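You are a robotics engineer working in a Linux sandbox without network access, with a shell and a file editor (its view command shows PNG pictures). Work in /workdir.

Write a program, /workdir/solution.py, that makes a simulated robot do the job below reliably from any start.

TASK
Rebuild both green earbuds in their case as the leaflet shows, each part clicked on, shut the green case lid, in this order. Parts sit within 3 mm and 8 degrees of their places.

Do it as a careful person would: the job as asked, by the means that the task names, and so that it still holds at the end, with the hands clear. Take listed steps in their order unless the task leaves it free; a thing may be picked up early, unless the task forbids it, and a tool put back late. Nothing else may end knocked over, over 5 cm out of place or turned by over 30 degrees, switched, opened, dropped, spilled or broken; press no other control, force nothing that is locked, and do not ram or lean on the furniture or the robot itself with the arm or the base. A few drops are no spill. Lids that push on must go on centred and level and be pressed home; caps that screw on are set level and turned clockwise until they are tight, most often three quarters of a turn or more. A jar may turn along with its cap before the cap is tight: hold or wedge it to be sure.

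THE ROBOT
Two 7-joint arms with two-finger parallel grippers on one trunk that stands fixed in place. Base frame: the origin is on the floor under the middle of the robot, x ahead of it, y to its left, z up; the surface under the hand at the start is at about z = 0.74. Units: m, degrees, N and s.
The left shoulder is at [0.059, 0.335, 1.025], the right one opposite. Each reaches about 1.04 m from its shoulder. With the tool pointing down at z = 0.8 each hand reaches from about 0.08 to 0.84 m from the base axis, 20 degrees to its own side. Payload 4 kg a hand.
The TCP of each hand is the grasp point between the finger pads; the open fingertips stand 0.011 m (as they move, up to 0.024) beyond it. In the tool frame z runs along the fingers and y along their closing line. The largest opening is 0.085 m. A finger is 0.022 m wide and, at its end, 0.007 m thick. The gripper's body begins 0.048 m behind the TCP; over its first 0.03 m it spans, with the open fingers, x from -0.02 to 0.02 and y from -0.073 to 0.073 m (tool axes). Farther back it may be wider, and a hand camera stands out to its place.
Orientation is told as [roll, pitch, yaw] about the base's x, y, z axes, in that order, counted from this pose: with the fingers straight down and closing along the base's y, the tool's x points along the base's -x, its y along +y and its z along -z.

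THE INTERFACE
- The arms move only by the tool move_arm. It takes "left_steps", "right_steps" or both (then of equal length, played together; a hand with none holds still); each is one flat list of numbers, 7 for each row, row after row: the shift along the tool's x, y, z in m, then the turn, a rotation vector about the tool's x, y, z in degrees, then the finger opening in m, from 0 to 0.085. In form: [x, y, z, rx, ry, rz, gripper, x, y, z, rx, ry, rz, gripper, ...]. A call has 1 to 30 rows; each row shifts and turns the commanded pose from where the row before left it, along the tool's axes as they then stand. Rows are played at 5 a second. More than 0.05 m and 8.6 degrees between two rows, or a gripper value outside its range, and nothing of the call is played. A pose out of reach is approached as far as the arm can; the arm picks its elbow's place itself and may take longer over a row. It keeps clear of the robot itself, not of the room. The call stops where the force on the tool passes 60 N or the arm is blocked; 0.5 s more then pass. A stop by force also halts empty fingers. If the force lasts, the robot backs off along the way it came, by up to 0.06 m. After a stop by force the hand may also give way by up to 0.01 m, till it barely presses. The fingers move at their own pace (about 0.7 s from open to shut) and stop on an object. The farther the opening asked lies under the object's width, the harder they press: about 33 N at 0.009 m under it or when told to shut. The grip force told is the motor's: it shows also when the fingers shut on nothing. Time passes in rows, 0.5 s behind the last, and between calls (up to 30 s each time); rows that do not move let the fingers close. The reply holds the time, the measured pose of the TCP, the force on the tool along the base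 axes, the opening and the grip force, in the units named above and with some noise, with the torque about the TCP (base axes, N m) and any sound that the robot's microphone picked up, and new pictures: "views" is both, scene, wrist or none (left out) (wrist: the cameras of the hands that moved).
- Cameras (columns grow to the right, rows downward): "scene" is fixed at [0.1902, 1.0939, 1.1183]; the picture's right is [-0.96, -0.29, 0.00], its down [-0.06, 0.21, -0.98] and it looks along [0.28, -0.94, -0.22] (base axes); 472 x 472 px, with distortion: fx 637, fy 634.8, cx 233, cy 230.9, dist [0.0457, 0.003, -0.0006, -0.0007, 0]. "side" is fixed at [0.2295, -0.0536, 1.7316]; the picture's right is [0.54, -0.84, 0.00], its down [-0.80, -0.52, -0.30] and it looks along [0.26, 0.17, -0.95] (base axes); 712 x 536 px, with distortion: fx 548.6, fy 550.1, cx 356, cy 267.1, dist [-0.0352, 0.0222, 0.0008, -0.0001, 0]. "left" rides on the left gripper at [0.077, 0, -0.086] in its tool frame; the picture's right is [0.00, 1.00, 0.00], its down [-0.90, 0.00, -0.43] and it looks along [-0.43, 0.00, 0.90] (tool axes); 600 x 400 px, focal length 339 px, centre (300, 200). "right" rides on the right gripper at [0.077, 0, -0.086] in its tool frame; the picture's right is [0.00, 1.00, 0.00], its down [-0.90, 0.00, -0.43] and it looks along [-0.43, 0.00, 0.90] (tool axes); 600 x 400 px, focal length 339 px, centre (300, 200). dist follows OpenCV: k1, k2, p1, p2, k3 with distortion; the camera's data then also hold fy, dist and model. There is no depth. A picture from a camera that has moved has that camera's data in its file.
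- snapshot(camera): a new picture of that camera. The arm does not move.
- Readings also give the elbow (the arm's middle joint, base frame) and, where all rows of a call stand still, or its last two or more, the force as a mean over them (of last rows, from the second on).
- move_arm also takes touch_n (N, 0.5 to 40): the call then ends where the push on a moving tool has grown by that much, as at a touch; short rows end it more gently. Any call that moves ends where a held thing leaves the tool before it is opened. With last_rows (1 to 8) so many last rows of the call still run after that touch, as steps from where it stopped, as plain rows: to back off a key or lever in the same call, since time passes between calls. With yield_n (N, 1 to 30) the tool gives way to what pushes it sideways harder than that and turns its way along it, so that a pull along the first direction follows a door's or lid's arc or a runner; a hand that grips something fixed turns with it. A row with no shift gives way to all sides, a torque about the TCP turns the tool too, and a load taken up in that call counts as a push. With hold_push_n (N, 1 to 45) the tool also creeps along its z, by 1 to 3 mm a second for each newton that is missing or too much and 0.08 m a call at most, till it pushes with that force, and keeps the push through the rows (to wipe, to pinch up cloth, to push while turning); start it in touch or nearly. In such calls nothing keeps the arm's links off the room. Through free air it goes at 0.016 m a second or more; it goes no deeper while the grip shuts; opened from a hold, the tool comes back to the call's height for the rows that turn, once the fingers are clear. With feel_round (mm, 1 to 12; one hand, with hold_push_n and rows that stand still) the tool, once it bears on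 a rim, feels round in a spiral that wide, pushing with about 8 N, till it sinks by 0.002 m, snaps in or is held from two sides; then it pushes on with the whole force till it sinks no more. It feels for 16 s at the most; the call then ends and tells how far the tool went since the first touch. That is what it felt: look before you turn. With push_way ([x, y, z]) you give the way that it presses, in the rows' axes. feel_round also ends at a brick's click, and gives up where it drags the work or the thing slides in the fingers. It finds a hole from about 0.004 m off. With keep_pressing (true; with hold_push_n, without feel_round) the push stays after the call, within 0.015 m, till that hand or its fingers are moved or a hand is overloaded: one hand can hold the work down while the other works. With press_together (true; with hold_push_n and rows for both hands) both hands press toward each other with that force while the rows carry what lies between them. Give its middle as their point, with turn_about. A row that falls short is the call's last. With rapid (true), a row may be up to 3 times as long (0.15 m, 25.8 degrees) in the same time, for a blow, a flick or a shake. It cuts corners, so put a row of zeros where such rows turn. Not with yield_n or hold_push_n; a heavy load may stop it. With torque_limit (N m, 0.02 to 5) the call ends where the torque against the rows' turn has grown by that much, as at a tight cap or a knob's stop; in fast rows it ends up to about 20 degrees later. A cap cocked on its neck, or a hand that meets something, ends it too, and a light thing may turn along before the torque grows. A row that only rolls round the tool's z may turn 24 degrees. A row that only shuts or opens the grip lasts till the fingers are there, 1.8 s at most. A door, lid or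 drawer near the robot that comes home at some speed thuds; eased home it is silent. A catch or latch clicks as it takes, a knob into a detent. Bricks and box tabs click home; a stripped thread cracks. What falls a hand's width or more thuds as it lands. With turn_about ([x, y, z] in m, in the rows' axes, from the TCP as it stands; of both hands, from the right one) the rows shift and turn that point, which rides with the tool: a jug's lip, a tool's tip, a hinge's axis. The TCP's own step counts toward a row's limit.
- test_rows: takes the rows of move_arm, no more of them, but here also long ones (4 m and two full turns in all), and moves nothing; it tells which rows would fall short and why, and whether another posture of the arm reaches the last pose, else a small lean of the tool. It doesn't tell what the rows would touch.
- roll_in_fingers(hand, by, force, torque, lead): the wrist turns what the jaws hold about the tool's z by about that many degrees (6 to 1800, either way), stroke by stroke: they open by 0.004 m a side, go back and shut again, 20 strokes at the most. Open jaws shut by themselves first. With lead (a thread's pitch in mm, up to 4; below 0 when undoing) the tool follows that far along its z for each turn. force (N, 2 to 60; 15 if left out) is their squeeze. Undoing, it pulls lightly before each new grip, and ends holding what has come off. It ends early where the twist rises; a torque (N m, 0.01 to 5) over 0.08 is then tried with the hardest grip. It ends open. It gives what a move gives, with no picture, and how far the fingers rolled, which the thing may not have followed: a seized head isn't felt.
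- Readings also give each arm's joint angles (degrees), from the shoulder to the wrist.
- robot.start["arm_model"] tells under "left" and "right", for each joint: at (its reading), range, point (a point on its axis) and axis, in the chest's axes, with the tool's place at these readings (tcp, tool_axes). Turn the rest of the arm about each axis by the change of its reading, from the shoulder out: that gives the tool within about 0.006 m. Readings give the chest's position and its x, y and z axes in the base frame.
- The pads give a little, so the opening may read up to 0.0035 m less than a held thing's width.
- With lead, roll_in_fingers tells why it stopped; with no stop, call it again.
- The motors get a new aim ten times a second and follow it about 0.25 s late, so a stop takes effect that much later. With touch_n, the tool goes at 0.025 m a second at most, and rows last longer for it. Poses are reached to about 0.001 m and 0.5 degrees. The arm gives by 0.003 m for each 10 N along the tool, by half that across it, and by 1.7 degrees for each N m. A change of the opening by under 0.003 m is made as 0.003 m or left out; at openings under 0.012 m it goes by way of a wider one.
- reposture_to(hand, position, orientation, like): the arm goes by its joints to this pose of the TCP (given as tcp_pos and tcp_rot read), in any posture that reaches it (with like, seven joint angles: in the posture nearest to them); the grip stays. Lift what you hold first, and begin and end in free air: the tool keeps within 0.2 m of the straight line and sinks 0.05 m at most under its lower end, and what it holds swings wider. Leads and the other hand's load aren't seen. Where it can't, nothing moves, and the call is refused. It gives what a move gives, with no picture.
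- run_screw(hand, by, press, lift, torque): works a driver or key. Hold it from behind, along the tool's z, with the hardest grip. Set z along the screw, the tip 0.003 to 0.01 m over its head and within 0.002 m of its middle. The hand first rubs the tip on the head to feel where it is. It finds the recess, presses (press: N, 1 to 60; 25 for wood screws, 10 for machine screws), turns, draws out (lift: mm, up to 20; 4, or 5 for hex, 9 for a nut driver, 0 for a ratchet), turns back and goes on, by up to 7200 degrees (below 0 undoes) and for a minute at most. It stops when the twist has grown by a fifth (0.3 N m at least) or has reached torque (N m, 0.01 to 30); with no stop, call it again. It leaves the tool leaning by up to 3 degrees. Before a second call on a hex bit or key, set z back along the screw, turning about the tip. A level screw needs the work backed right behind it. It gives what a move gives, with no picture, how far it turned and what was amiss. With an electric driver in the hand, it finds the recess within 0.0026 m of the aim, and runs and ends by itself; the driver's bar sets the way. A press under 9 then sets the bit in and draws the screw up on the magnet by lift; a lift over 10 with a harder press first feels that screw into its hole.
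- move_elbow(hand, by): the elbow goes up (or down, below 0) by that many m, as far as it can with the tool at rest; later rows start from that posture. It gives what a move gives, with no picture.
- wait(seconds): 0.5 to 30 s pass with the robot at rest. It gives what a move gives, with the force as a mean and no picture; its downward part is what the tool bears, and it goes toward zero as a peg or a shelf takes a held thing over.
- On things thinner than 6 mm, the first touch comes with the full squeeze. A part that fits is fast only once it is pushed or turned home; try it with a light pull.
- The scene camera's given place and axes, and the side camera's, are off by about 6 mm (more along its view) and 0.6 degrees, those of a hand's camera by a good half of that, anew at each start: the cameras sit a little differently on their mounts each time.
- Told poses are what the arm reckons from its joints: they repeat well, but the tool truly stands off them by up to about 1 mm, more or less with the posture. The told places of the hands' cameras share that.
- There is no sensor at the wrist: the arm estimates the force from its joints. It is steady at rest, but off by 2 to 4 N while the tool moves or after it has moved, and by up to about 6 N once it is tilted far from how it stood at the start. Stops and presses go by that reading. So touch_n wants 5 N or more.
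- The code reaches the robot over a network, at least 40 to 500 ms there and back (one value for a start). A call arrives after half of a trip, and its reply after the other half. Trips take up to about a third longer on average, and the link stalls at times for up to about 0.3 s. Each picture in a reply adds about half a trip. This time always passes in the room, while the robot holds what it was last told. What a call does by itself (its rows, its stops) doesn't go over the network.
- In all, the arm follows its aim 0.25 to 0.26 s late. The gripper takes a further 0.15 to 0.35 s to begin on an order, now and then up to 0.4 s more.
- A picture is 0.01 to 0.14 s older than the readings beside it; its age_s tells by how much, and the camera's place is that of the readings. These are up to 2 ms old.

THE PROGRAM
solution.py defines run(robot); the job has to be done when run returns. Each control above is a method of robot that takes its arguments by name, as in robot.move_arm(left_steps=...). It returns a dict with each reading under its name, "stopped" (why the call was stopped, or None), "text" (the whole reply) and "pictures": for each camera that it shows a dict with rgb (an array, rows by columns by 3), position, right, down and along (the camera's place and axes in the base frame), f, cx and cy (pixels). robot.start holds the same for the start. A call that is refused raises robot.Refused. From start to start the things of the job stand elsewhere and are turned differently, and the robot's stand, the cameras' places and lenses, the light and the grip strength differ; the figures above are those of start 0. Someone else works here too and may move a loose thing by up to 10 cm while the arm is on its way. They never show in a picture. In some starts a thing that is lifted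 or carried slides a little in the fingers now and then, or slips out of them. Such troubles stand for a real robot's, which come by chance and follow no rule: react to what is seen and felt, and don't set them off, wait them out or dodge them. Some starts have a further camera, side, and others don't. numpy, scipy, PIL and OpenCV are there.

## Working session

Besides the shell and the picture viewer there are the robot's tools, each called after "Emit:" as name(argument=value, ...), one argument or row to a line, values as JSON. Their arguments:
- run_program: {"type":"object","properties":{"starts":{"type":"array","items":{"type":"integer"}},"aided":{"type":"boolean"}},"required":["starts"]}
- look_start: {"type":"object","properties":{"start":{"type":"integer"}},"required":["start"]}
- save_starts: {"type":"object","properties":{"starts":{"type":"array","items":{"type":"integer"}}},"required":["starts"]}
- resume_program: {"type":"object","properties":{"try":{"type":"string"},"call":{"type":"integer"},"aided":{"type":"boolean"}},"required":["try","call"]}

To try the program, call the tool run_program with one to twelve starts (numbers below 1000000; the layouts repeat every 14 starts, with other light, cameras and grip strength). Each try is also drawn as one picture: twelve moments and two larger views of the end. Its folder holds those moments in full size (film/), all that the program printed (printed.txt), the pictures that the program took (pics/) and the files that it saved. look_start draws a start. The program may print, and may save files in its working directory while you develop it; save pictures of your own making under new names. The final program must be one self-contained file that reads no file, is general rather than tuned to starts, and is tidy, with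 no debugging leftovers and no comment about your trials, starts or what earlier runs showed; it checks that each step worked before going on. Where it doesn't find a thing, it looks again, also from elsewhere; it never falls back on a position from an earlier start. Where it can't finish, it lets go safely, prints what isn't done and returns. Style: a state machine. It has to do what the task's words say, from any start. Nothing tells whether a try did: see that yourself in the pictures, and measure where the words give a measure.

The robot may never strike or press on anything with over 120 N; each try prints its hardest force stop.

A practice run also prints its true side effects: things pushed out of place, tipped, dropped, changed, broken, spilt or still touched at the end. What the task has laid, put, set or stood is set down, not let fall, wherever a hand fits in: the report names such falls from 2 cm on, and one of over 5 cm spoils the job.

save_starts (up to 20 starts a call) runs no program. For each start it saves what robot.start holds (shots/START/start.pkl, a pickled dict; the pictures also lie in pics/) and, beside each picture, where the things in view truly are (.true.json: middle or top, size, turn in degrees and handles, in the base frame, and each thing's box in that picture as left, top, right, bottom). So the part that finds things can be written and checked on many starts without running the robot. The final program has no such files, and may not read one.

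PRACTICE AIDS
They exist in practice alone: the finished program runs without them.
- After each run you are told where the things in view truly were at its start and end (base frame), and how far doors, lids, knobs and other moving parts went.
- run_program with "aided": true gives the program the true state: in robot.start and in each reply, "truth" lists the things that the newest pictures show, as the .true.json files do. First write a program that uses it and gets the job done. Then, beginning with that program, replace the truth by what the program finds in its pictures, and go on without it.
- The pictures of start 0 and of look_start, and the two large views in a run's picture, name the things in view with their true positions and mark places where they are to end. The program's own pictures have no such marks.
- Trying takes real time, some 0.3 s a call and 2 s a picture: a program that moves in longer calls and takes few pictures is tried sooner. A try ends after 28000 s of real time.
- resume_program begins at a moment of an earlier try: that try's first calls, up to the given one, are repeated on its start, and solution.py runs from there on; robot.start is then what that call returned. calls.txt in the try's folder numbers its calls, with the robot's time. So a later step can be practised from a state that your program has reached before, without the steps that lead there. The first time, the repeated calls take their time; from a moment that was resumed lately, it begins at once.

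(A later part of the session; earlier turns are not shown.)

```bash
cd /workdir && cat src/b_things.py src/d_plan.py
```

```text
# ------------------------------------------------------------------------------------ the things

BENCH = 740.0
MAT_TOP, RIM_TOP = BENCH + 4.0, BENCH + 13.0
MAT_SIZE = np.array([180.0, 380.0])
CASE_ON_MAT = np.array([15.0, 0.0, 0.0])
CASE_SIZE, CASE_CORNER = np.array([58.4, 62.2]), 13.0
HINGE = np.array([30.0, 0.0, 13.0])
LID_DEPTH, LID_OPEN = 22.0, 106.0
WELLS = (13.5, -13.5)
HEAD_X, STEM_X = -11.3, 11.0

GREEN, GOLD, BLUE, PALE, DARK, LIGHT, GREY = range(7)
STEEL, FOIL = 7, 8          # these look pale and light only where they face up
GRAIN = 0.7


def spread(low, high, gap):
    count = max(1, int(round((high - low) / gap)))
    return low + (np.arange(count) + 0.5) * (high - low) / count


def rounded_outline(size, corner, gap):
    """Points round a rectangle with rounded corners, about its middle."""
    angles = np.radians(np.linspace(0, 90, 12))
    arcs = []
    for quarter in range(4):
        ways = np.c_[np.cos(angles + quarter * np.pi / 2), np.sin(angles + quarter * np.pi / 2)]
        arcs.append(np.sign(ways.sum(0)) * (size / 2 - corner) + corner * ways)
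    ring = np.vstack(arcs + arcs[:1])[:4 * len(angles) + 1]
    lengths = np.r_[0, np.cumsum(np.linalg.norm(np.diff(ring, axis=0), axis=1))]
    ticks = spread(0, lengths[-1], gap)
    return np.c_[np.interp(ticks, lengths, ring[:, 0]), np.interp(ticks, lengths, ring[:, 1])]


def raised(outline, *heights):
    return np.vstack([np.c_[outline, np.full(len(outline), height)] for height in heights])


def solid(core, profile, x=0.0):
    """Patches (place, normal times area, colour) of a rectangle with a profile swept round it.

    The profile goes up the outside in steps of (overhang, height, colour from there on).
    """
    core = np.array(core, float)
    face = np.array(list(product(*[spread(-s / 2, s / 2, GRAIN) for s in core])))
    patches = [(*place, z, 0, 0, side * np.prod(core) / len(face), colour)
               for side, (_, z, colour) in ((-1, profile[0]), (1, profile[-1])) for place in face]
    for (r0, z0, colour), (r1, z1, _) in zip(profile, profile[1:]):
        shares = spread(0, 1, GRAIN / np.hypot(r1 - r0, z1 - z0))
        for share in shares:
            r, z = r0 + share * (r1 - r0), z0 + share * (z1 - z0)
            ring = rounded_outline(core + 2 * r, r, GRAIN)
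            steps = (np.roll(ring, -1, 0) - np.roll(ring, 1, 0)) / (2 * len(shares))
            patches += [(*place, z, dy * (z1 - z0), -dx * (z1 - z0), np.hypot(dx, dy) * (r0 - r1), colour)
                        for place, (dx, dy) in zip(ring, steps)]
    return np.array(patches) + [x, 0, 0, 0, 0, 0, 0]


def block(size, colour, x=0.0, z=0.0):
    return solid(size[:2], [(0, z, colour), (0, z + size[2], colour)], x)


def plate(size, x, y, height):
    """Points all over a level rectangle."""
    return raised(np.array(list(product(*[spread(-s / 2, s / 2, GRAIN) for s in size]))) + [x, y], height)


def fixture_points():
    """The tops of the two nests, the six rests and the case's bed, in the mat's frame."""
    nest = np.vstack([rounded_outline(np.array(size) + wall, corner, 0.5) + [x, 0] for wall in (-0.7, 0.7)
                      for size, corner, x in (((21.0, 21.0), 10.0, 0.0), ((26.6, 11.8), 0.1, 22.1))])
    nest = nest[(np.abs(nest[:, 0] - 10) > 3) | (np.abs(nest[:, 1]) > 5)]
    tops = [plate((68, 70), *CASE_ON_MAT[:2], 9.0)]
    for side in (-1, 1):
        tops += [raised(nest + [0, side * 66], 7.0)] + [plate((5.8, 15), x, side * 112, 11.0) for x in (-57.5, -18.5, 19.3)]
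    return np.vstack(tops)


MAT_RING = raised(rounded_outline(MAT_SIZE, 1.0, 6.0), MAT_TOP - BENCH)
CASE_RING = raised(rounded_outline(CASE_SIZE, CASE_CORNER, 1.5), RIM_TOP - BENCH)
PRINTS = [plate((12, 60), -77, 0, 4.0)] + [plate((6, 6), x, y, 4.5) for x in (-79.5, 79.5) for y in (-180, 180)]


def body_shape():
    stem = solid((21.0, 5.6), [(0, 0, GREEN), (1.4, 0, GREEN), (2.2, 2, GREEN), (2.2, 4.2, GREEN), (0, 4.2, GREEN)], -0.9)
    head = solid((0, 0), [(0, 0, GREEN), (8.3, 0, GREEN), (9.1, 2, GREEN), (9.1, 5.5, GREEN), (0, 5.5, GREEN)], HEAD_X - STEM_X)
    return np.vstack([stem, head])


def battery_shape():
    pieces = [block((14.8, 5.8, 4.1), STEEL)]
    for side in (-1, 1):
        pieces += [block((2.4, 5.8, 4.1), GOLD, side * 8.6), block((0.5, 5.8, 4.1), STEEL, side * 10.05)]
    patches = np.vstack(pieces)
    patches[patches[:, 5] < 0, 6] = STEEL
    return patches[(np.abs(patches[:, 3]) < 0.3) | (np.abs(patches[:, 0]) > 10.2)]


def board_shape():
    plate = block((20.5, 5.9, 1.6), BLUE)
    fitted = [(0.0, (4.9, 4.9, 0.6), GREY)]
    for side in (-1, 1):
        fitted += [(side * 4.95, (2.2, 3.1, 0.7), LIGHT), (side * 8.5, (1.8, 4.1, 0.6), FOIL)]
    pieces = []
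    for x, size, colour in fitted:
        piece = block(size, colour, x, 1.6)
        pieces.append(piece[piece[:, 5] > 0])
        covered = (np.abs(plate[:, :2] - [x, 0]) < np.divide(size[:2], 2)).all(1) & (plate[:, 5] > 0)
        plate = plate[~covered]
    return np.vstack([plate] + pieces)


def stem_lid_shape():
    return solid((20.2, 5.3), [(0, 0, GREEN), (1.5, 0, GREEN), (2, 1.5, GREEN), (2, 5, GREEN), (1.3, 5.8, GREEN), (0, 6, GREEN)])


def speaker_shape():
    return solid((0, 0), [(0, 0, STEEL), (6.1, 0, STEEL), (6.1, 6.3, STEEL), (5.1, 6.3, GOLD), (0, 6.3, GOLD)])


def dome_shape():
    return solid((0, 0), [(0, 0, GREEN), (8.9, 0, GREEN), (8.9, 2.2, GREEN), (8.5, 5.7, GREEN), (6.9, 8.7, GREEN),
                          (4.4, 10.7, GREEN), (2.8, 11.3, GREY), (2.8, 12.5, GREY), (0, 12.5, GREY)])


def ear_tip_shape():
    return solid((0, 0), [(0, 0, DARK), (2.6, 0, PALE), (5.3, 0, PALE), (6.2, 2.7, PALE), (5.9, 5, PALE), (4.8, 6.8, PALE),
                          (3.0, 8.1, PALE), (1.8, 8.5, DARK), (0, 8.5, DARK)])


class Kind:
    """A sort of part. Its origin lies under the spot where it is gripped, its x runs along it."""

    def __init__(self, name, patches, symmetry, rolls, seat, recipe):
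        self.name, self.symmetry, self.rolls, self.seat, self.recipe = name, symmetry, rolls, seat, recipe
        self.points = patches[:, :3].astype(np.float32)
        self.normals = patches[:, 3:6].astype(np.float32)
        colours = patches[:, 6].astype(int)
        self.metal = colours >= STEEL
        self.colours = np.select([colours == STEEL, colours == FOIL], [PALE, LIGHT], colours)
        self.mark = GREEN if GREEN in colours else BLUE if BLUE in colours else LIGHT
        self.hull = self.points[ConvexHull(self.points).vertices]
        self.middle = (self.hull.min(0) + self.hull.max(0)) / 2
        self.size = np.ptp(self.hull, axis=0)
        self.round = symmetry == 0
        self.handle = self.points[:, 0] > -12.8


# How a part is held to go in: the openings before, on and after it, the height of the fingertips
# over its foot, the lean of the tool, and the force with which it is pushed in while still held.
Recipe = namedtuple('Recipe', 'opening squeeze release lift pitch push')

BODY = Kind('earbud body', body_shape(), 360, (0,), (STEM_X, 9), Recipe(20, 6.5, 19, 1.1, 0, 4))
BATTERY = Kind('stick battery', battery_shape(), 180, (0, 90, 180), (STEM_X, 11), Recipe(13, 4.2, 14, 0, 0, 5))
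BOARD = Kind('stem board', board_shape(), 180, (0, 90, 180), (STEM_X, 15), Recipe(13, 4.0, 14, 0, -18, 6))
STEM_LID = Kind('stem lid', stem_lid_shape(), 180, (0, 90), (STEM_X, 13), Recipe(18, 3.0, 21, 1.3, 0, 14))
SPEAKER = Kind('speaker', speaker_shape(), 0, (0, 90, 180), (HEAD_X, 12), Recipe(22, 7, 20, 2.6, 0, 9))
DOME = Kind('dome', dome_shape(), 0, (0, 120), (HEAD_X, 14), Recipe(28, 14, 23.5, 3.3, 0, 21))
EAR_TIP = Kind('ear tip', ear_tip_shape(), 0, (0, 123, 180), (HEAD_X, 23), Recipe(22, 5.5, 20, 0, 0, 5))
LEAFLET_ORDER = (BODY, BATTERY, BOARD, STEM_LID, SPEAKER, DOME, EAR_TIP)


class Frame(namedtuple('Frame', 'place axes')):
    def out(self, points):
        return np.asarray(points) @ self.axes.T + self.place

    def into(self, points):
        return (np.asarray(points) - self.place) @ self.axes

    def carrying(self, other):
        """Where the other frame is, given in this one."""
        return Frame(self.out(other.place), self.axes @ other.axes)

    def seeing(self, other):
        """The other frame, given in this one."""
        return Frame(self.into(other.place), self.axes.T @ other.axes)

    @property
    def yaw(self):
        return np.degrees(np.arctan2(self.axes[1, 0], self.axes[0, 0]))

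    @property
    def tilt(self):
        return np.degrees(np.arccos(np.clip(self.axes[2, 2], -1, 1)))


def tool_at(pose):
    return Frame(pose[:3], attitude(*pose[3:]))


def on_bench(x, y, yaw):
    return Frame(np.array([x, y, BENCH]), spin('z', yaw))


def open_lid_points():
    """The walls of the open lid, in the case's frame."""
    shut = raised(rounded_outline(CASE_SIZE, CASE_CORNER, 1.0), *(HINGE[2] + np.arange(LID_DEPTH + 1)))
    return (shut - HINGE) @ spin('y', LID_OPEN).T + HINGE


LID = open_lid_points()


# -------------------------------------------------------------------------------------- planning

CARRY = 38.0                # height of the fingertips over the bench on the way
GATE = np.array([-75.0, 0.0, CARRY])    # in front of the case, in its frame
WIDE_BERTH, CLOSE_BERTH = 7, 4
PITCHES = (-35, -22, -12, 0, 12, 22, 35, 48, 62)

Grip = namedtuple('Grip', 'hand pose opening squeeze floor lift held')


@lru_cache(64)
def hand_points(opening, fingers=True):
    """The hand as a stack of level slices, in the tool's frame."""
    half = opening / 2
    slices = [(0, -11, 11, half + 7), (16, -11, 11, half + 7)] * fingers
    slices += [(33, -11, 11, half + 7), (40, -15, 15, half + 19), (47, -15, 15, half + 31), (68, -20, 20, max(half + 31, 55)),
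               (88, -20, 20, 71), (98, 30, 95, 48), (102, -46, 46, 66), (150, -48, 95, 55), (220, -50, 50, 50)]
    return np.array([(x, y, -height) for height, low, high, side in slices
                     for x in np.linspace(low, high, int((high - low) / 9) + 2)
                     for y in np.linspace(-side, side, int(side / 4.5) + 2)])


@lru_cache(64)
def pad_points(width, opening):
    """The ends and edges of both pads, all the way from open to shut on a part, in the tool's frame."""
    profile = [(x, 0.0) for x in np.linspace(-PAD_HALF, PAD_HALF, 16)]
    profile += [(side * PAD_HALF, -height) for side in (-1, 1) for height in np.arange(1.5, 34, 2)]
    return np.array([(x, side * y, z) for x, z in profile for side in (-1, 1)
                     for y in np.arange(opening / 2 + PAD_THICK, width / 2, -1.6)])


def keeps_off(relief, points, margin):
    return np.all(points[..., 2] > relief.under(points, margin) + margin, axis=-1)


def is_clear(relief, cloud, pose, margin=WIDE_BERTH):
    return keeps_off(relief, tool_at(pose).out(cloud), margin)


def find_route(hand, start, goal, cloud, relief, case):
    """Poses that lead up from start, clear of everything and as low as may be, to a pose over the goal."""
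    corners = case.out([(-80, 0, 0), (-80, 95, 0), (-80, -95, 0), (15, 105, 0), (15, -105, 0), (100, 105, 0), (100, -105, 0)])
    legs = {}

    def passable(a, b, margin):
        key = (*a, *b, margin)
        if key not in legs:
            legs[key] = all(hand.reaches(pose) and is_clear(relief, cloud, pose, margin) for pose in [a, b] + between(a, b, 8.0))
        return legs[key]

    for rise, margin in [*product((CARRY, 48), (WIDE_BERTH, CLOSE_BERTH)), *product((65, 90, 130, 185), (WIDE_BERTH,))]:
        height = BENCH + rise
        first, last = at_least(start, height), at_least(goal, height)
        early, late = ([pose_at([*corner[:2], height], *end[3:]) for corner in corners] for end in (start, goal))
        detours = [[early[a], late[a], late[b]] for a, b in product(range(len(corners)), repeat=2)]
        detours += [[early[a], early[b], late[b]] for a, b in product(range(len(corners)), repeat=2) if a != b]
        routes = [np.array([first, *detour, last]) for detour in [[]] + detours]
        for route in sorted(routes, key=lambda route: np.linalg.norm(np.diff(route[:, :3], axis=0), axis=1).sum()):
            if all(passable(a, b, margin) for a, b in zip(route, route[1:])):
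                return [route[0]] + [b for a, b in zip(route, route[1:]) if np.abs(a - b).max() > 0.1]
    return None


def lens_over(hand, place, relief=None):
    """A pose that brings the camera to this place, leaning no more than the arm's reach asks."""
    for pitch in (0, -10, -20, -30):
        pose = pose_at(place - attitude(0, pitch) @ hand.lens_place, 0, pitch)
        if hand.reaches(pose) and (relief is None or is_clear(relief, hand_points(WIDE_OPEN), pose)):
            return pose
    return None


def look_poses(hand, part, relief):
    """Poses from which the camera sees a part, the best first, each with its line of sight."""
    point, cloud, options = middle_of(part), hand_points(WIDE_OPEN), []
    spots = part.frame.out(part.kind.middle + np.outer([-0.45, 0, 0.45], [part.kind.size[0], 0, 0]))
    for yaw, pitch, distance, pixel in product(hand.sign * np.array([0, 45, 90, 135, 180, 270]), (0, -12, -25),
                                               (158, 205, 265), ((155, 85), (445, 85), (300, 240))):
        axes = attitude(yaw, pitch)
        sight = axes @ hand.lens_axes @ unit(np.append(pixel - CENTRE, FOCUS))
        pose = pose_at(point - distance * sight - axes @ hand.lens_place, yaw, pitch)
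        if hand.reaches(pose) and is_clear(relief, cloud, pose):
            rays = spots[:, None] - np.arange(1.0, 110)[:, None] * sight
            blocked = (relief.under(rays, 0) > rays[..., 2] + 1).any(1).mean()
            slant = np.degrees(np.arccos(-sight[2]))
            if blocked < 0.7:
                options.append((distance / 50 + abs(yaw) / 50 - pitch / 12 + max(0, slant - 35) / 6 + 5 * blocked, pose, sight))
    return [option[1:] for option in sorted(options, key=lambda option: option[0])]


def grip_point(kind):
    """Where in the tool's frame a part's origin is when it is held by its recipe."""
    return np.array([PAD_HALF if kind.recipe.pitch else 0.0, 0.0, kind.recipe.lift])


def seating_pose(kind, well, case, held=None):
    """The pose at which the hand holds a part in its seat."""
    axes = attitude(case.yaw, kind.recipe.pitch)
    seat = case.out([kind.seat[0], well, kind.seat[1]])
    return pose_at(seat - axes @ (grip_point(kind) if held is None else held), case.yaw, kind.recipe.pitch)


def serves_case(hand, kind, case):
    return all(hand.reaches(shifted(seating_pose(kind, well, case), [4, 0, 30])) for well in WELLS)


def recipe_grips(hand, part, relief):
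    """The grips with which an upright part can go straight into its seat, the best first."""
    kind, recipe, floor = part.kind, part.kind.recipe, part.frame.place[2]
    yaws = np.arange(0, 360, 15.0) if kind.round else part.frame.yaw + np.arange(0, 360, kind.symmetry)
    options = []
    for yaw, narrowing in product(hand.own_yaw(yaws), (0, 2.5)):
        opening = max(recipe.opening - narrowing, 12)
        pose = pose_at(part.frame.place - attitude(yaw, recipe.pitch) @ grip_point(kind), yaw, recipe.pitch)
        pads = tool_at(shifted(pose, -recipe.lift * UP)).out(pad_points(recipe.squeeze + 2, opening))
        room = [margin for margin in (1, 2, 4) if np.all(relief.under(pads, margin) < np.maximum(pads[:, 2] - 0.7, floor + 0.1))]
        if room and hand.reaches(pose) and is_clear(relief, hand_points(opening, False), pose, CLOSE_BERTH):
            level = Frame(part.frame.place, spin('z', yaw))
            grip = Grip(hand, pose, opening, recipe.squeeze, floor, recipe.lift, tool_at(pose).seeing(level))
            options.append((abs(yaw) / 90 + narrowing / 2 - len(room), grip))
    return [grip for _, grip in sorted(options, key=lambda option: option[0])]


def holds_on(part):
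    """Ways to close the fingers on a part: their heading, the points between them, and how far they will turn it."""
    kind, lean, all_round = part.kind, part.frame.axes[:, 2], np.arange(0, 360, 30.0)
    if kind.round:
        yaws = np.degrees(np.arctan2(lean[1], lean[0])) + np.array([0, 180]) if 12 < part.frame.tilt < 168 else all_round
        return [(yaw, kind.handle, 0) for yaw in yaws]
    holds = [(part.frame.yaw + turn + twist, kind.handle, twist) for turn in (0, 180) for twist in (0, -15, 15, -30, 30)]
    if kind is BODY:
        return holds + [(yaw, ~kind.handle, 0) for yaw in all_round]
    return holds + [(part.frame.yaw + turn, kind.handle, 0) for turn in (90, 270)]


def flanks_of(points, yaw):
    """Where the two pads meet these points; a short flank counts only with its middle."""
    across, ahead = attitude(yaw)[:, 1], attitude(yaw)[:, 0]
    flanks = [points[side * points @ across > (side * points @ across).max() - 0.5] for side in (-1, 1)]
    return [flank - (np.ptp(flank @ ahead) < 10) * np.outer((flank - flank.mean(0)) @ ahead, ahead) for flank in flanks]


def best_release(part, pose):
    """The lean at which to set a part down that was taken at this pose, and how far it is from ideal."""
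    held = tool_at(pose).seeing(part.frame)
    options = []
    for pitch in PITCHES:
        frame = Frame(np.zeros(3), attitude(0, pitch)).carrying(held)
        drop = frame.out(part.kind.hull)[:, 2].min() + PAD_HALF * abs(np.sin(np.radians(pitch)))
        flaw = np.interp(frame.tilt, (0, 30, 58, 115, 135), (0, 0.35, 3, 3.2, 6)) + np.interp(drop, (2, 18, 21), (0, 2, 9))
        options.append((flaw + 0.006 * abs(pitch), pitch))
    return min(options)


def moving_grips(hand, part, relief):
    """Grips for taking a part, however it lies, to an open spot: (worth, grip, lean for setting it down)."""
    return [option for yaw, handle, twist in holds_on(part) for option in grips_along(hand, part, relief, hand.own_yaw(yaw), handle, twist)]


def grips_along(hand, part, relief, yaw, handle, twist):
    """Slides the pads along one heading at every lean, each time as low as they can go, and rates their hold."""
    kind, across = part.kind, attitude(yaw)[:, 1]
    floor = relief.under(part.frame.out(kind.hull), 0).min()
    relief = relief.plus(part.frame.out(kind.points[~handle])) if kind is BODY else relief
    span = np.ptp(part.frame.out(kind.points[handle]) @ across)
    axes = spin('z', twist) @ part.frame.axes
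    part = part._replace(frame=Frame(part.frame.place, axes))
    flanks = flanks_of(part.frame.out(kind.points[handle]), yaw)
    near, far = (flank.mean(0) for flank in flanks)
    width = np.ptp(kind.points[handle], axis=0)[np.argmax(np.abs(across @ axes))]
    squeeze = width - (3.2 if width > 8 else 1.3)
    handicap = 0.03 * abs(twist) + 3 * max(0, abs(far - near)[2] / width - 0.3)
    places = (near + far) / 2 * [1, 1, 0] + np.outer(np.arange(-21, 21.1, 1.5), attitude(yaw)[:, 0])
    for pitch, (slack, margin, price) in product(PITCHES, ((8, 2, 0.0), (7, 1, 0.5), (4.5, 1, 1.1))):
        if kind is BOARD and pitch == 0:
            continue
        axes, opening = attitude(yaw, pitch), span + slack
        pads = places[:, None] + pad_points(width, opening) @ axes.T
        under, lift = relief.under(pads, margin), min(kind.recipe.lift, 1.3 if pitch else np.inf)
        least = floor + lift - pads[0, :, 2].min()
        heights = np.maximum((under + 0.7 * (under > floor + 0.1) - pads[..., 2]).max(1), least)
        tips = places + heights[:, None] * UP
        inside = [np.minimum(-seen[..., 2], PAD_HALF - np.abs(seen[..., 0])) for seen in ((flank - tips[:, None]) @ axes for flank in flanks)]
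        depth, cover = np.minimum(*[side.max(1) for side in inside]), np.minimum(*[(side > 0).mean(1) for side in inside])
        worths = np.minimum(depth, 3) + cover - price - handicap - 0.006 * abs(pitch)
        fitting = np.flatnonzero(depth > 0.8)
        fitting = fitting[keeps_off(relief, tips[fitting, None] + hand_points(opening, False) @ axes.T, CLOSE_BERTH)]
        for i in fitting[np.argsort(-worths[fitting])][:12:2]:
            pose = pose_at(tips[i], yaw, pitch)
            if hand.reaches(pose):
                flaw, release = best_release(part, pose)
                touches = floor if heights[i] < least + 0.05 else None
                yield worths[i] - flaw, Grip(hand, pose, opening, squeeze, touches, lift, tool_at(pose).seeing(part.frame)), release


def open_spots(bench, relief, room):
    """Places with an even floor all round them, the handiest first."""
    heights = relief.plus(bench.mat.out(PRINTS[0] + UP)).widened[0]
    spots = []
    for floor in (MAT_TOP, BENCH):
        clearing = cv2.distanceTransform((np.abs(heights - floor) < 0.1).astype(np.uint8), cv2.DIST_L2, 5)
        for x, y in product(range(-180, 1, 10), range(-160, 161, 10)):
            spot = bench.case.out([x, y, floor - BENCH])
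            if clearing[relief.cells(spot)] > room:
                cost = np.hypot(x - GATE[0], y) / 100 + 1.2 * (floor == BENCH) - min(clearing[relief.cells(spot)], 36) / 25
                spots.append((cost, spot))
    return [spot for _, spot in sorted(spots, key=lambda spot: spot[0])]


def showing_pose(hand, kind, held, bench, relief):
    """A pose near the case in which both ends of the held part show against the bare mat, if there is one."""
    marked = relief.plus(bench.mat.out(PRINTS[0] + UP))
    for x, y in sorted(product(range(-110, -39, 5), range(-150, 151, 10)), key=lambda spot: np.hypot(spot[0] - GATE[0], spot[1])):
        pose = pose_at(bench.case.out([x, y, CARRY]), bench.case.yaw, kind.recipe.pitch)
        lens = tool_at(pose).carrying(Frame(hand.lens_place, hand.lens_axes))
        rays = end_lines(kind, tool_at(pose).carrying(held), lens)[:, len(END_REACH) // 4::5] - lens.place
        behind = lens.place + rays * (MAT_TOP - lens.place[2]) / rays[..., 2:]
        bare = np.all(marked.under(behind, 4) == MAT_TOP) and np.all(marked.under(behind, 0) == MAT_TOP)
        if bare and hand.reaches(pose) and is_clear(relief, hand_points(20), pose):
            return pose
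    return None


def release_poses(hand, kind, held, pitch, bench, relief):
    """Poses that set a held part down on an open spot, handy for taking it again, the best first."""
    cloud, options, spots = hand_points(34, False), [], []
    for spot in open_spots(bench, relief, max(23.5, kind.size[0] / 2 + 6)):
        if len(spots) < 8 and all(np.linalg.norm(spot - other) > 25 for other in spots):
            spots.append(spot)
    for (rank, spot), yaw in product(enumerate(spots), hand.own_yaw(np.arange(0, 360, 30.0))):
        frame = Frame(np.zeros(3), attitude(yaw, pitch)).carrying(held)
        lowest_point = min(frame.out(kind.hull)[:, 2].min(), -PAD_HALF * abs(np.sin(np.radians(pitch))))
        pose = pose_at(spot - [*frame.out(kind.middle)[:2], lowest_point], yaw, pitch)
        heading = 0 if kind.round else wrap(frame.yaw, kind.symmetry)
        if hand.reaches(pose) and is_clear(relief, cloud, pose, CLOSE_BERTH):
            options.append((rank / 3 + abs(heading) / 60 + abs(yaw) / 400, pose))
    return [pose for _, pose in sorted(options, key=lambda option: option[0])]


def lid_pushing_pose(case, angle, gap=0.0):
    """Where the edge of the shut fingertips lies on the back of the lid at this angle."""
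    return pose_at(case.out(spin('y', angle) @ [-48, 0, LID_DEPTH + 1 + gap] + HINGE + [PAD_HALF, 0, 0]), case.yaw)
```

```bash
cd /workdir && cat src/c_see.py
```

```text
# ---------------------------------------------------------------------------------------- seeing

FOCUS, CENTRE = 339.2, np.array([299.5, 199.5])
END_REACH = np.arange(-4.5, 4.5, 0.1)
MAT_COLOUR, BENCH_COLOUR = np.array([170.0, 77.0, 55.0]), np.array([70.0, 70.0, 70.0])


def grown(mask, radius):
    """The mask dilated by radius, or eroded if that is below 0."""
    disc = cv2.getStructuringElement(cv2.MORPH_ELLIPSE, (2 * abs(radius) + 1,) * 2)
    return (cv2.dilate if radius > 0 else cv2.erode)(mask.astype(np.uint8), disc) > 0


def blobs(mask, least):
    """The connected pieces of a mask with at least that many cells, largest first."""
    count, labels, stats, _ = cv2.connectedComponentsWithStats(mask.astype(np.uint8))
    order = sorted(range(1, count), key=lambda i: -stats[i, cv2.CC_STAT_AREA])
    return [labels == i for i in order if stats[i, cv2.CC_STAT_AREA] >= least]


def sampled(image, pixels):
    return cv2.remap(image, pixels.astype(np.float32), None, cv2.INTER_LINEAR)


def to_pixels(seen):
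    return CENTRE + FOCUS * seen[..., :2] / np.maximum(seen[..., 2:], 5.0)


def coverage(rgb, core):
    """The share of each pixel that the colour of the core covers, against what lies round it."""
    def mean_over(mask):
        weight = cv2.GaussianBlur(mask.astype(np.float32), (0, 0), 2.0)
        return cv2.GaussianBlur(rgb * mask[..., None], (0, 0), 2.0) / (weight[..., None] + 1e-9)

    inner, outer = grown(core, -1), grown(core, 1)
    own = mean_over(inner + np.float32(0.05) * core)
    other = mean_over(~grown(core, 2) + np.float32(0.02) * ~core)
    share = np.sum((rgb - other) * (own - other), 2) / (np.sum((own - other) ** 2, 2) + 1)
    return np.where(grown(core, -2), 1, np.clip(share, 0, 1) * grown(outer, 1))


class Shot:
    """A picture of a hand's camera, with the place that it was taken from."""

    def __init__(self, hand, picture=None):
        picture = picture or hand.picture()
        self.rgb = picture['rgb'].astype(np.float32)
        axes = picture_axes(picture) @ hand.told_lens_axes.T
        self.tool = Frame(hand.tcp + TIP * axes[:, 2], axes)
        self.lens = Frame(self.tool.out(hand.lens_place), axes @ hand.lens_axes)
        self.opening = hand.opening
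        self.hidden = np.zeros(self.rgb.shape[:2], bool)
        for side in (-1, 1):
            inner, back = self.opening / 2, drawn_back(self.opening)
            for half, outer, near, far in ((PAD_HALF, PAD_THICK, 0, 38), (15, 34, 33, 60), (21, 34, 48, 85)):
                corners = product((-half, half), (side * inner, side * (inner + outer)), (-back - near, -back - far))
                self.hidden |= self.outline(self.tool.out(list(corners)))
        self.hidden = grown(self.hidden, 1)

    def pixels(self, points):
        return to_pixels(self.lens.into(points))

    def outline(self, points):
        mask = np.zeros(self.rgb.shape[:2], np.uint8)
        hull = cv2.convexHull(np.round(16 * self.pixels(points)).astype(np.int32))
        return cv2.fillConvexPoly(mask, hull, 1, shift=4) > 0

    def ground(self, pixels, height):
        rays = np.concatenate([(pixels - CENTRE) / FOCUS, np.ones_like(pixels[..., :1])], -1) @ self.lens.axes.T
        return self.lens.place + rays * (height - self.lens.place[2]) / np.minimum(rays[..., 2:], -0.05)

    def shows(self, points):
        return sampled((~self.hidden).astype(np.float32), self.pixels(points)[None])[0] > 0.99

    def sort_colours(self, bench):
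        """Evens out light and colour cast against the mat and the bench, then tells the colours apart."""
        rows, columns = np.indices(self.hidden.shape)
        off_mat = (np.abs(bench.mat.into(self.ground(np.dstack([columns, rows]), MAT_TOP))[..., :2]) - MAT_SIZE / 2).max(2)
        ratio = self.rgb / np.where(off_mat[..., None] < 0, MAT_COLOUR, BENCH_COLOUR)
        plain = ~self.hidden & (np.abs(np.log(ratio + 1e-3)).max(2) < 0.4) & (off_mat < 200)
        gain = np.median(ratio[plain], 0) if plain.sum() > 500 else np.ones(3)
        glare = np.clip((self.rgb.max(2, keepdims=True) - 235) / 20, 0, 1)
        self.even = (self.rgb / (gain + glare * (gain.mean() - gain))).astype(np.float32)
        red, green, blue = cv2.split(cv2.GaussianBlur(self.even, (0, 0), 0.6))
        greenness = (green - red) / (green + red + 20)
        yellowness = green - blue - 0.25 * (red - green)
        is_green = (greenness > 0.05) & (yellowness > 5)
        is_green |= grown(grown(is_green, 6), -6) & (green > 150) & (greenness > -0.05)
        is_gold = (yellowness > 20) & ~grown(is_green, 2)
        is_blue = (yellowness < -16) & (green < 150)
        coloured = is_green | is_gold | is_blue
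        is_grey = (greenness > -0.12) & ~coloured
        is_pale = is_grey & (green > 112) & ~grown(is_green, 1)
        is_dark = is_grey & (green <= 112)
        is_blue |= (green < 70) & (blue > 0.6 * red + 4) & (off_mat < -2)
        self.cores = [is_green, is_gold, is_blue, is_pale, is_dark, is_gold | is_grey & (green > 80), is_grey]

        lid = grown(self.outline(bench.case.out(LID)), 2)
        shapes = [bench.case.out(np.vstack([CASE_RING, CASE_RING - 6 * UP]))]
        case = grown(sum(map(self.outline, shapes + [part.frame.out(part.kind.hull) for part in bench.built])), 2)
        prints = grown(sum(self.outline(bench.mat.out(points)) for points in PRINTS), 2) & ~coloured
        self.blind = [self.hidden | lid | unsure for unsure in (case, False, False, prints, prints, prints, prints)]
        floor = np.where(is_grey | coloured | is_blue, is_dark & (off_mat > -3), off_mat < 5)
        self.things = ~(floor | self.hidden | lid | case | prints)
        return self

    def evidence(self, point):
        """For each colour, from -1 to 1, how well the pixels round the point show it; 0 where they cannot tell."""
        half = int(FOCUS * 48 / np.linalg.norm(point - self.lens.place))
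        corner = np.clip(self.pixels(point) - half, 0, np.array(self.hidden.shape[::-1]) - 8).astype(int)
        window = np.s_[corner[1]:corner[1] + 2 * half, corner[0]:corner[0] + 2 * half]
        layers = [(2 * coverage(self.even[window], core[window]) - 1) * ~blind[window]
                  for core, blind in zip(self.cores, self.blind)]
        layers = [cv2.GaussianBlur(layer.astype(np.float32), (0, 0), 0.7) for layer in layers]
        return Evidence(self.lens, corner - 1, np.pad(layers, ((0, 0), (1, 1), (1, 1))))

    def sort_things(self):
        """Splits what is not floor into blobs that may be parts, large things, and scraps of either at an edge."""
        edge = grown(np.pad(self.hidden[1:-1, 1:-1], 1, constant_values=True), 2)
        small, large, cut = [], np.zeros_like(edge), np.zeros_like(edge)
        for blob in blobs(grown(grown(self.things, 1), -1), 20):
            if np.ptp(self.ground(np.argwhere(blob)[:, ::-1], MAT_TOP), axis=0).max() > 85:
                large |= blob
            elif (blob & edge).any():
                cut |= blob
            else:
                small.append(blob)
        return small, large, cut


Evidence = namedtuple('Evidence', 'lens corner layers')
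Part = namedtuple('Part', 'kind frame score match')


def strongest_edges(rgb, pixels, normals, reach):
    """Where, and how strongly, the colour changes most along each normal."""
    steps = np.arange(-reach - 1, reach + 1.01, 0.25)
    lines = pixels[:, None] + steps[:, None] * normals[:, None]
    along = normals[:, None, ::-1] * [-1, 1]
    profile = sum(sampled(rgb, lines + k * along) for k in (-1, 0, 1)) / 3
    change = gaussian_filter1d(np.linalg.norm(profile[:, 8:] - profile[:, :-8], axis=2), 1.5, axis=1)
    steps, rows = steps[4:-4], np.arange(len(pixels))
    peak = np.argmax(change * np.exp(-(steps / reach) ** 2 / 2), 1)
    for _ in range(4):
        peak = np.clip(peak, 1, len(steps) - 2)
        before, best, after = (change[rows, peak + k] for k in (-1, 0, 1))
        found = steps[peak] + 0.25 * np.clip((before - after) / np.minimum(2 * (before - 2 * best + after), -1e-6), -1, 1)
        peak = peak + np.argmax([before, best, after], 0) - 1
    return pixels + found[:, None] * normals, best


def fit_edges(shots, drawn, values, reaches, trust):
    """Finds the values at which the edges drawn(shot, values) lie on those of the pictures.

    An edge is a pair of pixels close together. Also gives the share of the edges that were found.
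    """
    start = values
    for reach in reaches:
        targets = []
        for shot in shots:
            pixels, onward = drawn(shot, values)
            normals = unit(onward - pixels)[:, ::-1] * [1, -1]
            found, strength = strongest_edges(shot.rgb, pixels, normals, reach)
            targets.append((shot, found, normals * np.clip(strength / 40, 0, 1)[:, None]))

        def misses(trial):
            return np.concatenate([np.sum((drawn(shot, trial)[0] - found) * normals, 1)
                                   for shot, found, normals in targets] + [(trial - start) * trust])

        values = least_squares(misses, values, loss='cauchy', f_scale=reach / 6).x
    weights = np.concatenate([np.linalg.norm(normals, axis=1) for _, _, normals in targets])
    return values, np.mean((np.abs(misses(values)[:len(weights)]) < 0.7 * weights) & (weights > 0.25))


def finger_edges(opening):
    """Points on the outline of the finger pads, and points just beside them, in the tool's frame."""
    inner, outer, tip = opening / 2 + 0.09, opening / 2 + 6.59, -4.03 - drawn_back(opening)
    top, half = tip - 33.95, 11.04
    lines = [((half, inner + 1.5, tip), (half, outer, tip), 5), ((half, outer, tip), (half, outer + 0.12, top), 14),
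             ((-11, inner, tip - 2), (-11, inner, top), 14), ((half, inner + 2, top), (half, outer, top), 4)]
    shares = [np.linspace(0.12, 0.88, count)[:, None] for _, _, count in lines]
    return [np.vstack([(np.add(a, (share + ahead) * np.subtract(b, a))) * [1, side, 1]
                       for (a, b, _), share in zip(lines, shares) for side in (-1, 1)]) for ahead in (0, 0.01)]


def fit_lens(hand, shots):
    """Corrects the camera's mount until the fingers show where they are."""
    def mount(values):
        return Frame(hand.lens_place + values[3:], hand.lens_axes @ spin('xyz', values[:3]))

    def drawn(shot, values):
        return [to_pixels(mount(values).into(points)) for points in finger_edges(shot.opening)]

    shifts = np.array(list(product(np.arange(-6, 6.1, 0.75), np.arange(-6, 6.1, 0.75), np.arange(-15, 15.1, 1.5))))
    lined_up = 0
    for shot in shots:
        redness = cv2.GaussianBlur(np.clip(shot.rgb[..., 0] - shot.rgb[..., 1], 20, 50), (0, 0), 2.0)
        seen = mount(np.zeros(6)).into(finger_edges(shot.opening)[0])
        lined_up += sampled(np.hypot(*np.gradient(redness)), to_pixels(seen - shifts[:, None])).sum(1)
    start = np.r_[0, 0, 0, hand.lens_axes @ shifts[np.argmax(lined_up)]]
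    values, share = fit_edges(shots, drawn, start, (5, 4, 3, 2, 2), np.repeat([0.5, 0.03], 3))
    return mount(values), share


def fit_outline(shots, ring, guess, reaches, keep):
    """The frame on the bench in which the kept points of a ring lie on edges of the pictures."""
    ends = ring, ring + 0.02 * (np.roll(ring, -1, 0) - np.roll(ring, 1, 0))
    kept = {shot: keep & shot.shows(guess.out(ring)) for shot in shots}

    def drawn(shot, values):
        return [shot.pixels(on_bench(*values).out(points[kept[shot]])) for points in ends]

    shots = [shot for shot in shots if kept[shot].sum() > 8]
    if not shots:
        return guess, 0.0
    values, share = fit_edges(shots, drawn, np.array([*guess.place[:2], guess.yaw]), reaches, 0.02)
    return on_bench(*values), share


def red_patch(shot):
    """The outline on the bench of the largest red patch of a picture, if there is one."""
    red, green, blue = cv2.split(cv2.GaussianBlur(shot.rgb, (0, 0), 1.0))
    for patch in blobs((red > 1.6 * green + 5) & (red > 1.6 * blue) & (green < 2.2 * blue), 2500):
        return shot.ground(np.argwhere(patch)[::7, ::-1], MAT_TOP)[:, :2].astype(np.float32)


def agreement(kind, places, turns, views, skip=1):
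    """The area, in square mm a view, that speaks for each pose less that which speaks against it; and their sum."""
    score, area = 0.0, 0.0
    points, normals = kind.points[::skip], skip * kind.normals[::skip]
    skyward = np.clip(2.5 * turns[:, 2].astype(np.float32) @ unit(normals).T - 0.75, 0, 1)
    weights = np.where(kind.metal[::skip], skyward, np.float32(1))
    for lens, corner, layers in views:
        axes = np.swapaxes(lens.axes.T @ turns, 1, 2).astype(np.float32)
        seen = points @ axes + lens.into(places).astype(np.float32)[:, None]
        eyes = np.einsum('kij,ki->kj', turns, unit(lens.place - places)).astype(np.float32)
        facing = weights * np.maximum(eyes @ normals.T, 0)
        pixels = np.clip(to_pixels(seen) - corner, 0, np.array(layers.shape[:0:-1]) - 1)
        pixels[..., 1] += kind.colours[::skip] * layers.shape[1]
        shown = facing * sampled(layers.reshape(-1, layers.shape[2]), pixels)
        score, area = score + shown.sum(1), area + np.abs(shown).sum(1)
    return score / len(views), area / len(views)


def climb(kind, views, poses, start, steps):
    """Betters the values that poses(values) turns into places and turns, until the pictures agree best."""
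    probes = np.vstack([np.zeros(len(start)), np.diag(steps), -np.diag(steps)])

    def cost(scaled):
        places, turns, penalty = poses(start + scaled * steps + probes)
        costs = penalty - agreement(kind, places, turns, views)[0]
        return float(costs[0]), (costs[1:len(start) + 1] - costs[len(start) + 1:]).astype(float) / 2

    best = minimize(cost, np.zeros(len(start)), jac=True, method='L-BFGS-B',
                    options={'maxfun': 40, 'ftol': 1e-4, 'gtol': 0.01, 'maxls': 5})
    places, turns, _ = poses((start + best.x * steps)[None])
    score, area = agreement(kind, places, turns, views)
    return Part(kind, Frame(places[0], turns[0]), -best.fun, score[0] / max(area[0], 15.0))


def lowest(kind, turns):
    return (turns[:, 2] @ kind.hull.T).min(1)


def fit_lying(kind, views, middles, floor, tilt=0.0):
    """The best pose, starting from these middles, for a part that lies on the floor, rolled over by tilt."""
    def poses(values):
        turns = spin('z', values[:, 2:]) @ spin('x', tilt)
        places = np.c_[values[:, :2] - (turns @ kind.middle)[:, :2], floor - lowest(kind, turns)]
        return places, turns, 0.0

    period = kind.symmetry if tilt in (0, 180) else 360
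    trials = np.array([(*middle[:2], yaw) for middle in middles for yaw in np.arange(0, max(period, 1), 20.0)])
    start = trials[np.argmax(agreement(kind, *poses(trials)[:2], views[:2], skip=7)[0])]
    return climb(kind, views, poses, start, np.array([0.25, 0.25, 1.5]))


def fit_free(part, views, floor, roll=0.0):
    """The best pose near that of the part, however it leans."""
    kind, middle = part.kind, part.frame.out(part.kind.middle)
    axes = part.frame.axes @ spin('x', roll)
    middle[2] = max(middle[2], floor - lowest(kind, axes[None])[0] + (axes @ kind.middle)[2])

    def poses(values):
        turns = axes @ Rotation.from_rotvec(values[:, 3:], degrees=True).as_matrix()
        places = values[:, :3] - turns @ kind.middle
        sunk = np.maximum(floor - 0.3 - places[:, 2] - lowest(kind, turns), 0)
        lean = np.degrees(np.arccos(np.clip(turns[:, 2] @ part.frame.axes[2], -1, 1)))
        return places, turns, 10 * sunk ** 2 + 0.002 * abs(part.score) * np.hypot(lean, 2)

    steps = np.array([0.25, 0.25, 0.35, *np.degrees(0.7 / np.hypot(np.roll(kind.size, 1), np.roll(kind.size, 2)))])
    return climb(kind, views, poses, np.r_[middle, 0, 0, 0], steps)


def fit_shifted(part, views):
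    """The part shifted over the floor as fits best."""
    def poses(values):
        return part.frame.place + values @ np.eye(2, 3), np.tile(part.frame.axes, (len(values), 1, 1)), 0.0

    return climb(part.kind, views, poses, np.zeros(2), np.full(2, 0.25))


def end_lines(kind, frame, lens):
    """Two short lines along a part, outward through the ends of its outline as seen from the lens."""
    rows = to_pixels(lens.into(frame.out(kind.hull)))[:, 1]
    ends = kind.hull[[rows.argmin(), rows.argmax()]] * [1, 0, 1]
    return frame.out(ends[:, None] + np.sign(ends[:, None] * [1, 0, 0]) * END_REACH[:, None])


def slide_in_fingers(shot, kind, held):
    """How far toward the camera's far side each end of a held part shows, against the red of the mat."""
    lines = end_lines(kind, shot.tool.carrying(held), shot.lens)
    redness = cv2.blur(shot.even[..., 0] - shot.even[..., 1], (5, 1))
    rises = gaussian_filter1d(sampled(redness, shot.pixels(lines)), 4, axis=1, order=1)
    return np.where(rises.max(1) > 1.5, END_REACH[rises.argmax(1)] * [-1, 1], np.inf)


def likelihood(part):
    """The score, less a little for a part that is not the right way up."""
    return part.score - 0.1 * abs(part.score) * (part.frame.tilt > 45)


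def middle_of(part):
    return part.frame.out(part.kind.middle)


def around(point, reach):
    return point + np.array(list(product((-reach, 0, reach), (-reach, 0, reach), (0,))))


def lying_fits(mark, views, middles, floor):
    return [fit_lying(kind, views, middles, floor, roll) for kind in LEAFLET_ORDER if kind.mark == mark for roll in kind.rolls]


def identify(shot, blob, shots, bench):
    """The part that explains a blob best, in the pictures that show its place."""
    seen = shot.ground(np.argwhere(blob)[:, ::-1], MAT_TOP + 1)
    point = seen.mean(0)
    near = sorted(shots, key=lambda other: (other is not shot, np.linalg.norm(other.lens.place - point)))
    views = [other.evidence(point) for other in near if other.shows(point[None])[0]][:3]
    middles = 3.0 * np.unique(np.round(seen[:, :2] / 3.0), axis=0)
    for mark in (GREEN, BLUE, LIGHT):
        if shot.cores[mark][blob].mean() > 0.2:
            return max(lying_fits(mark, views, middles, bench.floor(point)), key=likelihood)


def find_parts(shots, bench):
    """All loose parts that the pictures show, the surest first."""
    spots = [(shot, blob, shot.ground(np.argwhere(blob).mean(0)[::-1], MAT_TOP))
             for shot in shots for blob in shot.sort_things()[0]]
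    parts = []
    for shot, blob, point in sorted(spots, key=lambda spot: np.linalg.norm(spot[0].lens.place - spot[2])):
        pixel_area = (np.linalg.norm(shot.lens.place - point) / FOCUS) ** 2
        while bench.clutter.under(point, 7) < BENCH + 18 and shot.shows(point[None])[0]:
            explained = sum((shot.outline(part.frame.out(part.kind.hull)) for part in parts), np.zeros(blob.shape))
            rest = blobs(blob & ~grown(explained, 3), 25 / pixel_area)
            part = rest and identify(shot, rest[0], shots, bench)
            if (not part or part.match < (-0.2 if part.kind is BOARD else 0.18) or abs(part.score) < 1
                    or any(np.linalg.norm(middle_of(part) - middle_of(other)) < 5 for other in parts)):
                break
            parts.append(part)
    return sorted(parts, key=lambda part: -part.match)


def examine(part, shots, bench):
    """The part as close pictures show it, and whether it stands upright by itself on an even floor."""
    point = middle_of(part)
    views, floor = [shot.evidence(point) for shot in shots], bench.floor(point)
    fits = lying_fits(part.kind.mark, views, around(point, 2.5), floor)
    lying = max(fits, key=likelihood)
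    if np.all(np.abs(bench.relief(without=part).under(lying.frame.out(lying.kind.points), 1) - floor) < 0.1):
        upright = lying.frame.tilt < 1
        return (lying if upright or not lying.kind.round else fit_free(lying, views, floor)), upright
    fits = [fit for fit in fits if fit.kind is lying.kind]
    floor = min(bench.floor(corner) for corner in lying.frame.out(lying.kind.hull))
    leaning = [fit_free(fit, views, floor) for fit in fits] + [fit_free(fits[0], views, floor, roll) for roll in (-45, 45)]
    return max(leaning, key=likelihood), False


class Relief:
    """Heights over a grid of square millimetres."""
    SHAPE = (850, 1150)

    def __init__(self, corner, heights):
        self.corner, self.widened = corner, {0: heights.astype(np.float32)}

    def cells(self, points):
        cells = (points[..., :2] - self.corner).astype(int)
        return np.clip(cells[..., 0], 0, self.SHAPE[0] - 1), np.clip(cells[..., 1], 0, self.SHAPE[1] - 1)

    def plus(self, *clouds):
        heights = self.widened[0].copy()
        for points in clouds:
            np.maximum.at(heights, self.cells(points), points[:, 2].astype(np.float32))
        return Relief(self.corner, heights)

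    def under(self, points, margin):
        """The greatest height within the margin round each point."""
        if margin not in self.widened:
            disc = np.hypot(*np.mgrid[-margin:margin + 1, -margin:margin + 1]) < margin + 0.5
            self.widened[margin] = cv2.dilate(self.widened[0], disc.astype(np.uint8))
        return self.widened[margin][self.cells(points)]


class Bench:
    """What is known of the mat, the case, the parts and whatever else is in the way."""

    def __init__(self, mat):
        self.mat, self.case = mat, Frame(mat.out(CASE_ON_MAT), mat.axes)
        self.clutter = Relief(mat.place[:2] - (420, 650), np.full(Relief.SHAPE, BENCH))
        self.loose, self.built = [], []
        self.mat_points = np.vstack([plate(MAT_SIZE, 0, 0, MAT_TOP - BENCH), fixture_points()])
        self.case_points = np.vstack([plate(CASE_SIZE, 0, 0, RIM_TOP - BENCH), LID])

    def floor(self, point):
        return MAT_TOP if np.all(np.abs(self.mat.into(point)[:2]) < MAT_SIZE / 2) else BENCH

    def relief(self, without=None):
        parts = [part.frame.out(part.kind.points) for part in self.loose + self.built if part is not without]
        return self.clutter.plus(self.mat.out(self.mat_points), self.case.out(self.case_points), *parts)

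    def map_clutter(self, shots):
        """Guesses heights for all that is not seen to be open floor.

        Thin things lie low, a bright sheet may lean up steeply, other wide things rise at once.
        """
        places = np.dstack([*(np.indices(Relief.SHAPE) + self.clutter.corner[:, None, None]), np.full(Relief.SHAPE, BENCH)])
        nearest, seen = np.full(Relief.SHAPE, np.inf), np.zeros((*Relief.SHAPE, 3), np.float32)
        for shot in shots:
            _, large, cut = shot.sort_things()
            layers = sampled(np.dstack([~(shot.hidden | cut), ~large, shot.even.min(2) > 95]).astype(np.float32), shot.pixels(places))
            distance = np.where(layers[..., 0] > 0.99, np.linalg.norm(places - shot.lens.place, axis=2), np.inf)
            seen[distance < nearest] = layers[distance < nearest]
            nearest = np.minimum(nearest, distance)
        on_mat = self.mat.into(places)[..., :2]
        free = (seen[..., 1] > 0.5) & (np.abs(on_mat) < MAT_SIZE / 2 + 275).all(2)
        free &= grown(blobs(grown(free, -15), 0)[0], 21)
        wide = grown(grown(~free, -12), 15) & ~free
        sheet = grown(grown(grown(seen[..., 2] > 0.5, 2), -10), 30) | (on_mat[..., 0] < -MAT_SIZE[0] / 2)
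        depth = cv2.distanceTransform(wide.astype(np.uint8), cv2.DIST_L2, 5)
        self.clutter = Relief(self.clutter.corner, BENCH + ~free * np.minimum(9 + 42 * (wide & ~sheet) + 1.8 * depth, 170))
```

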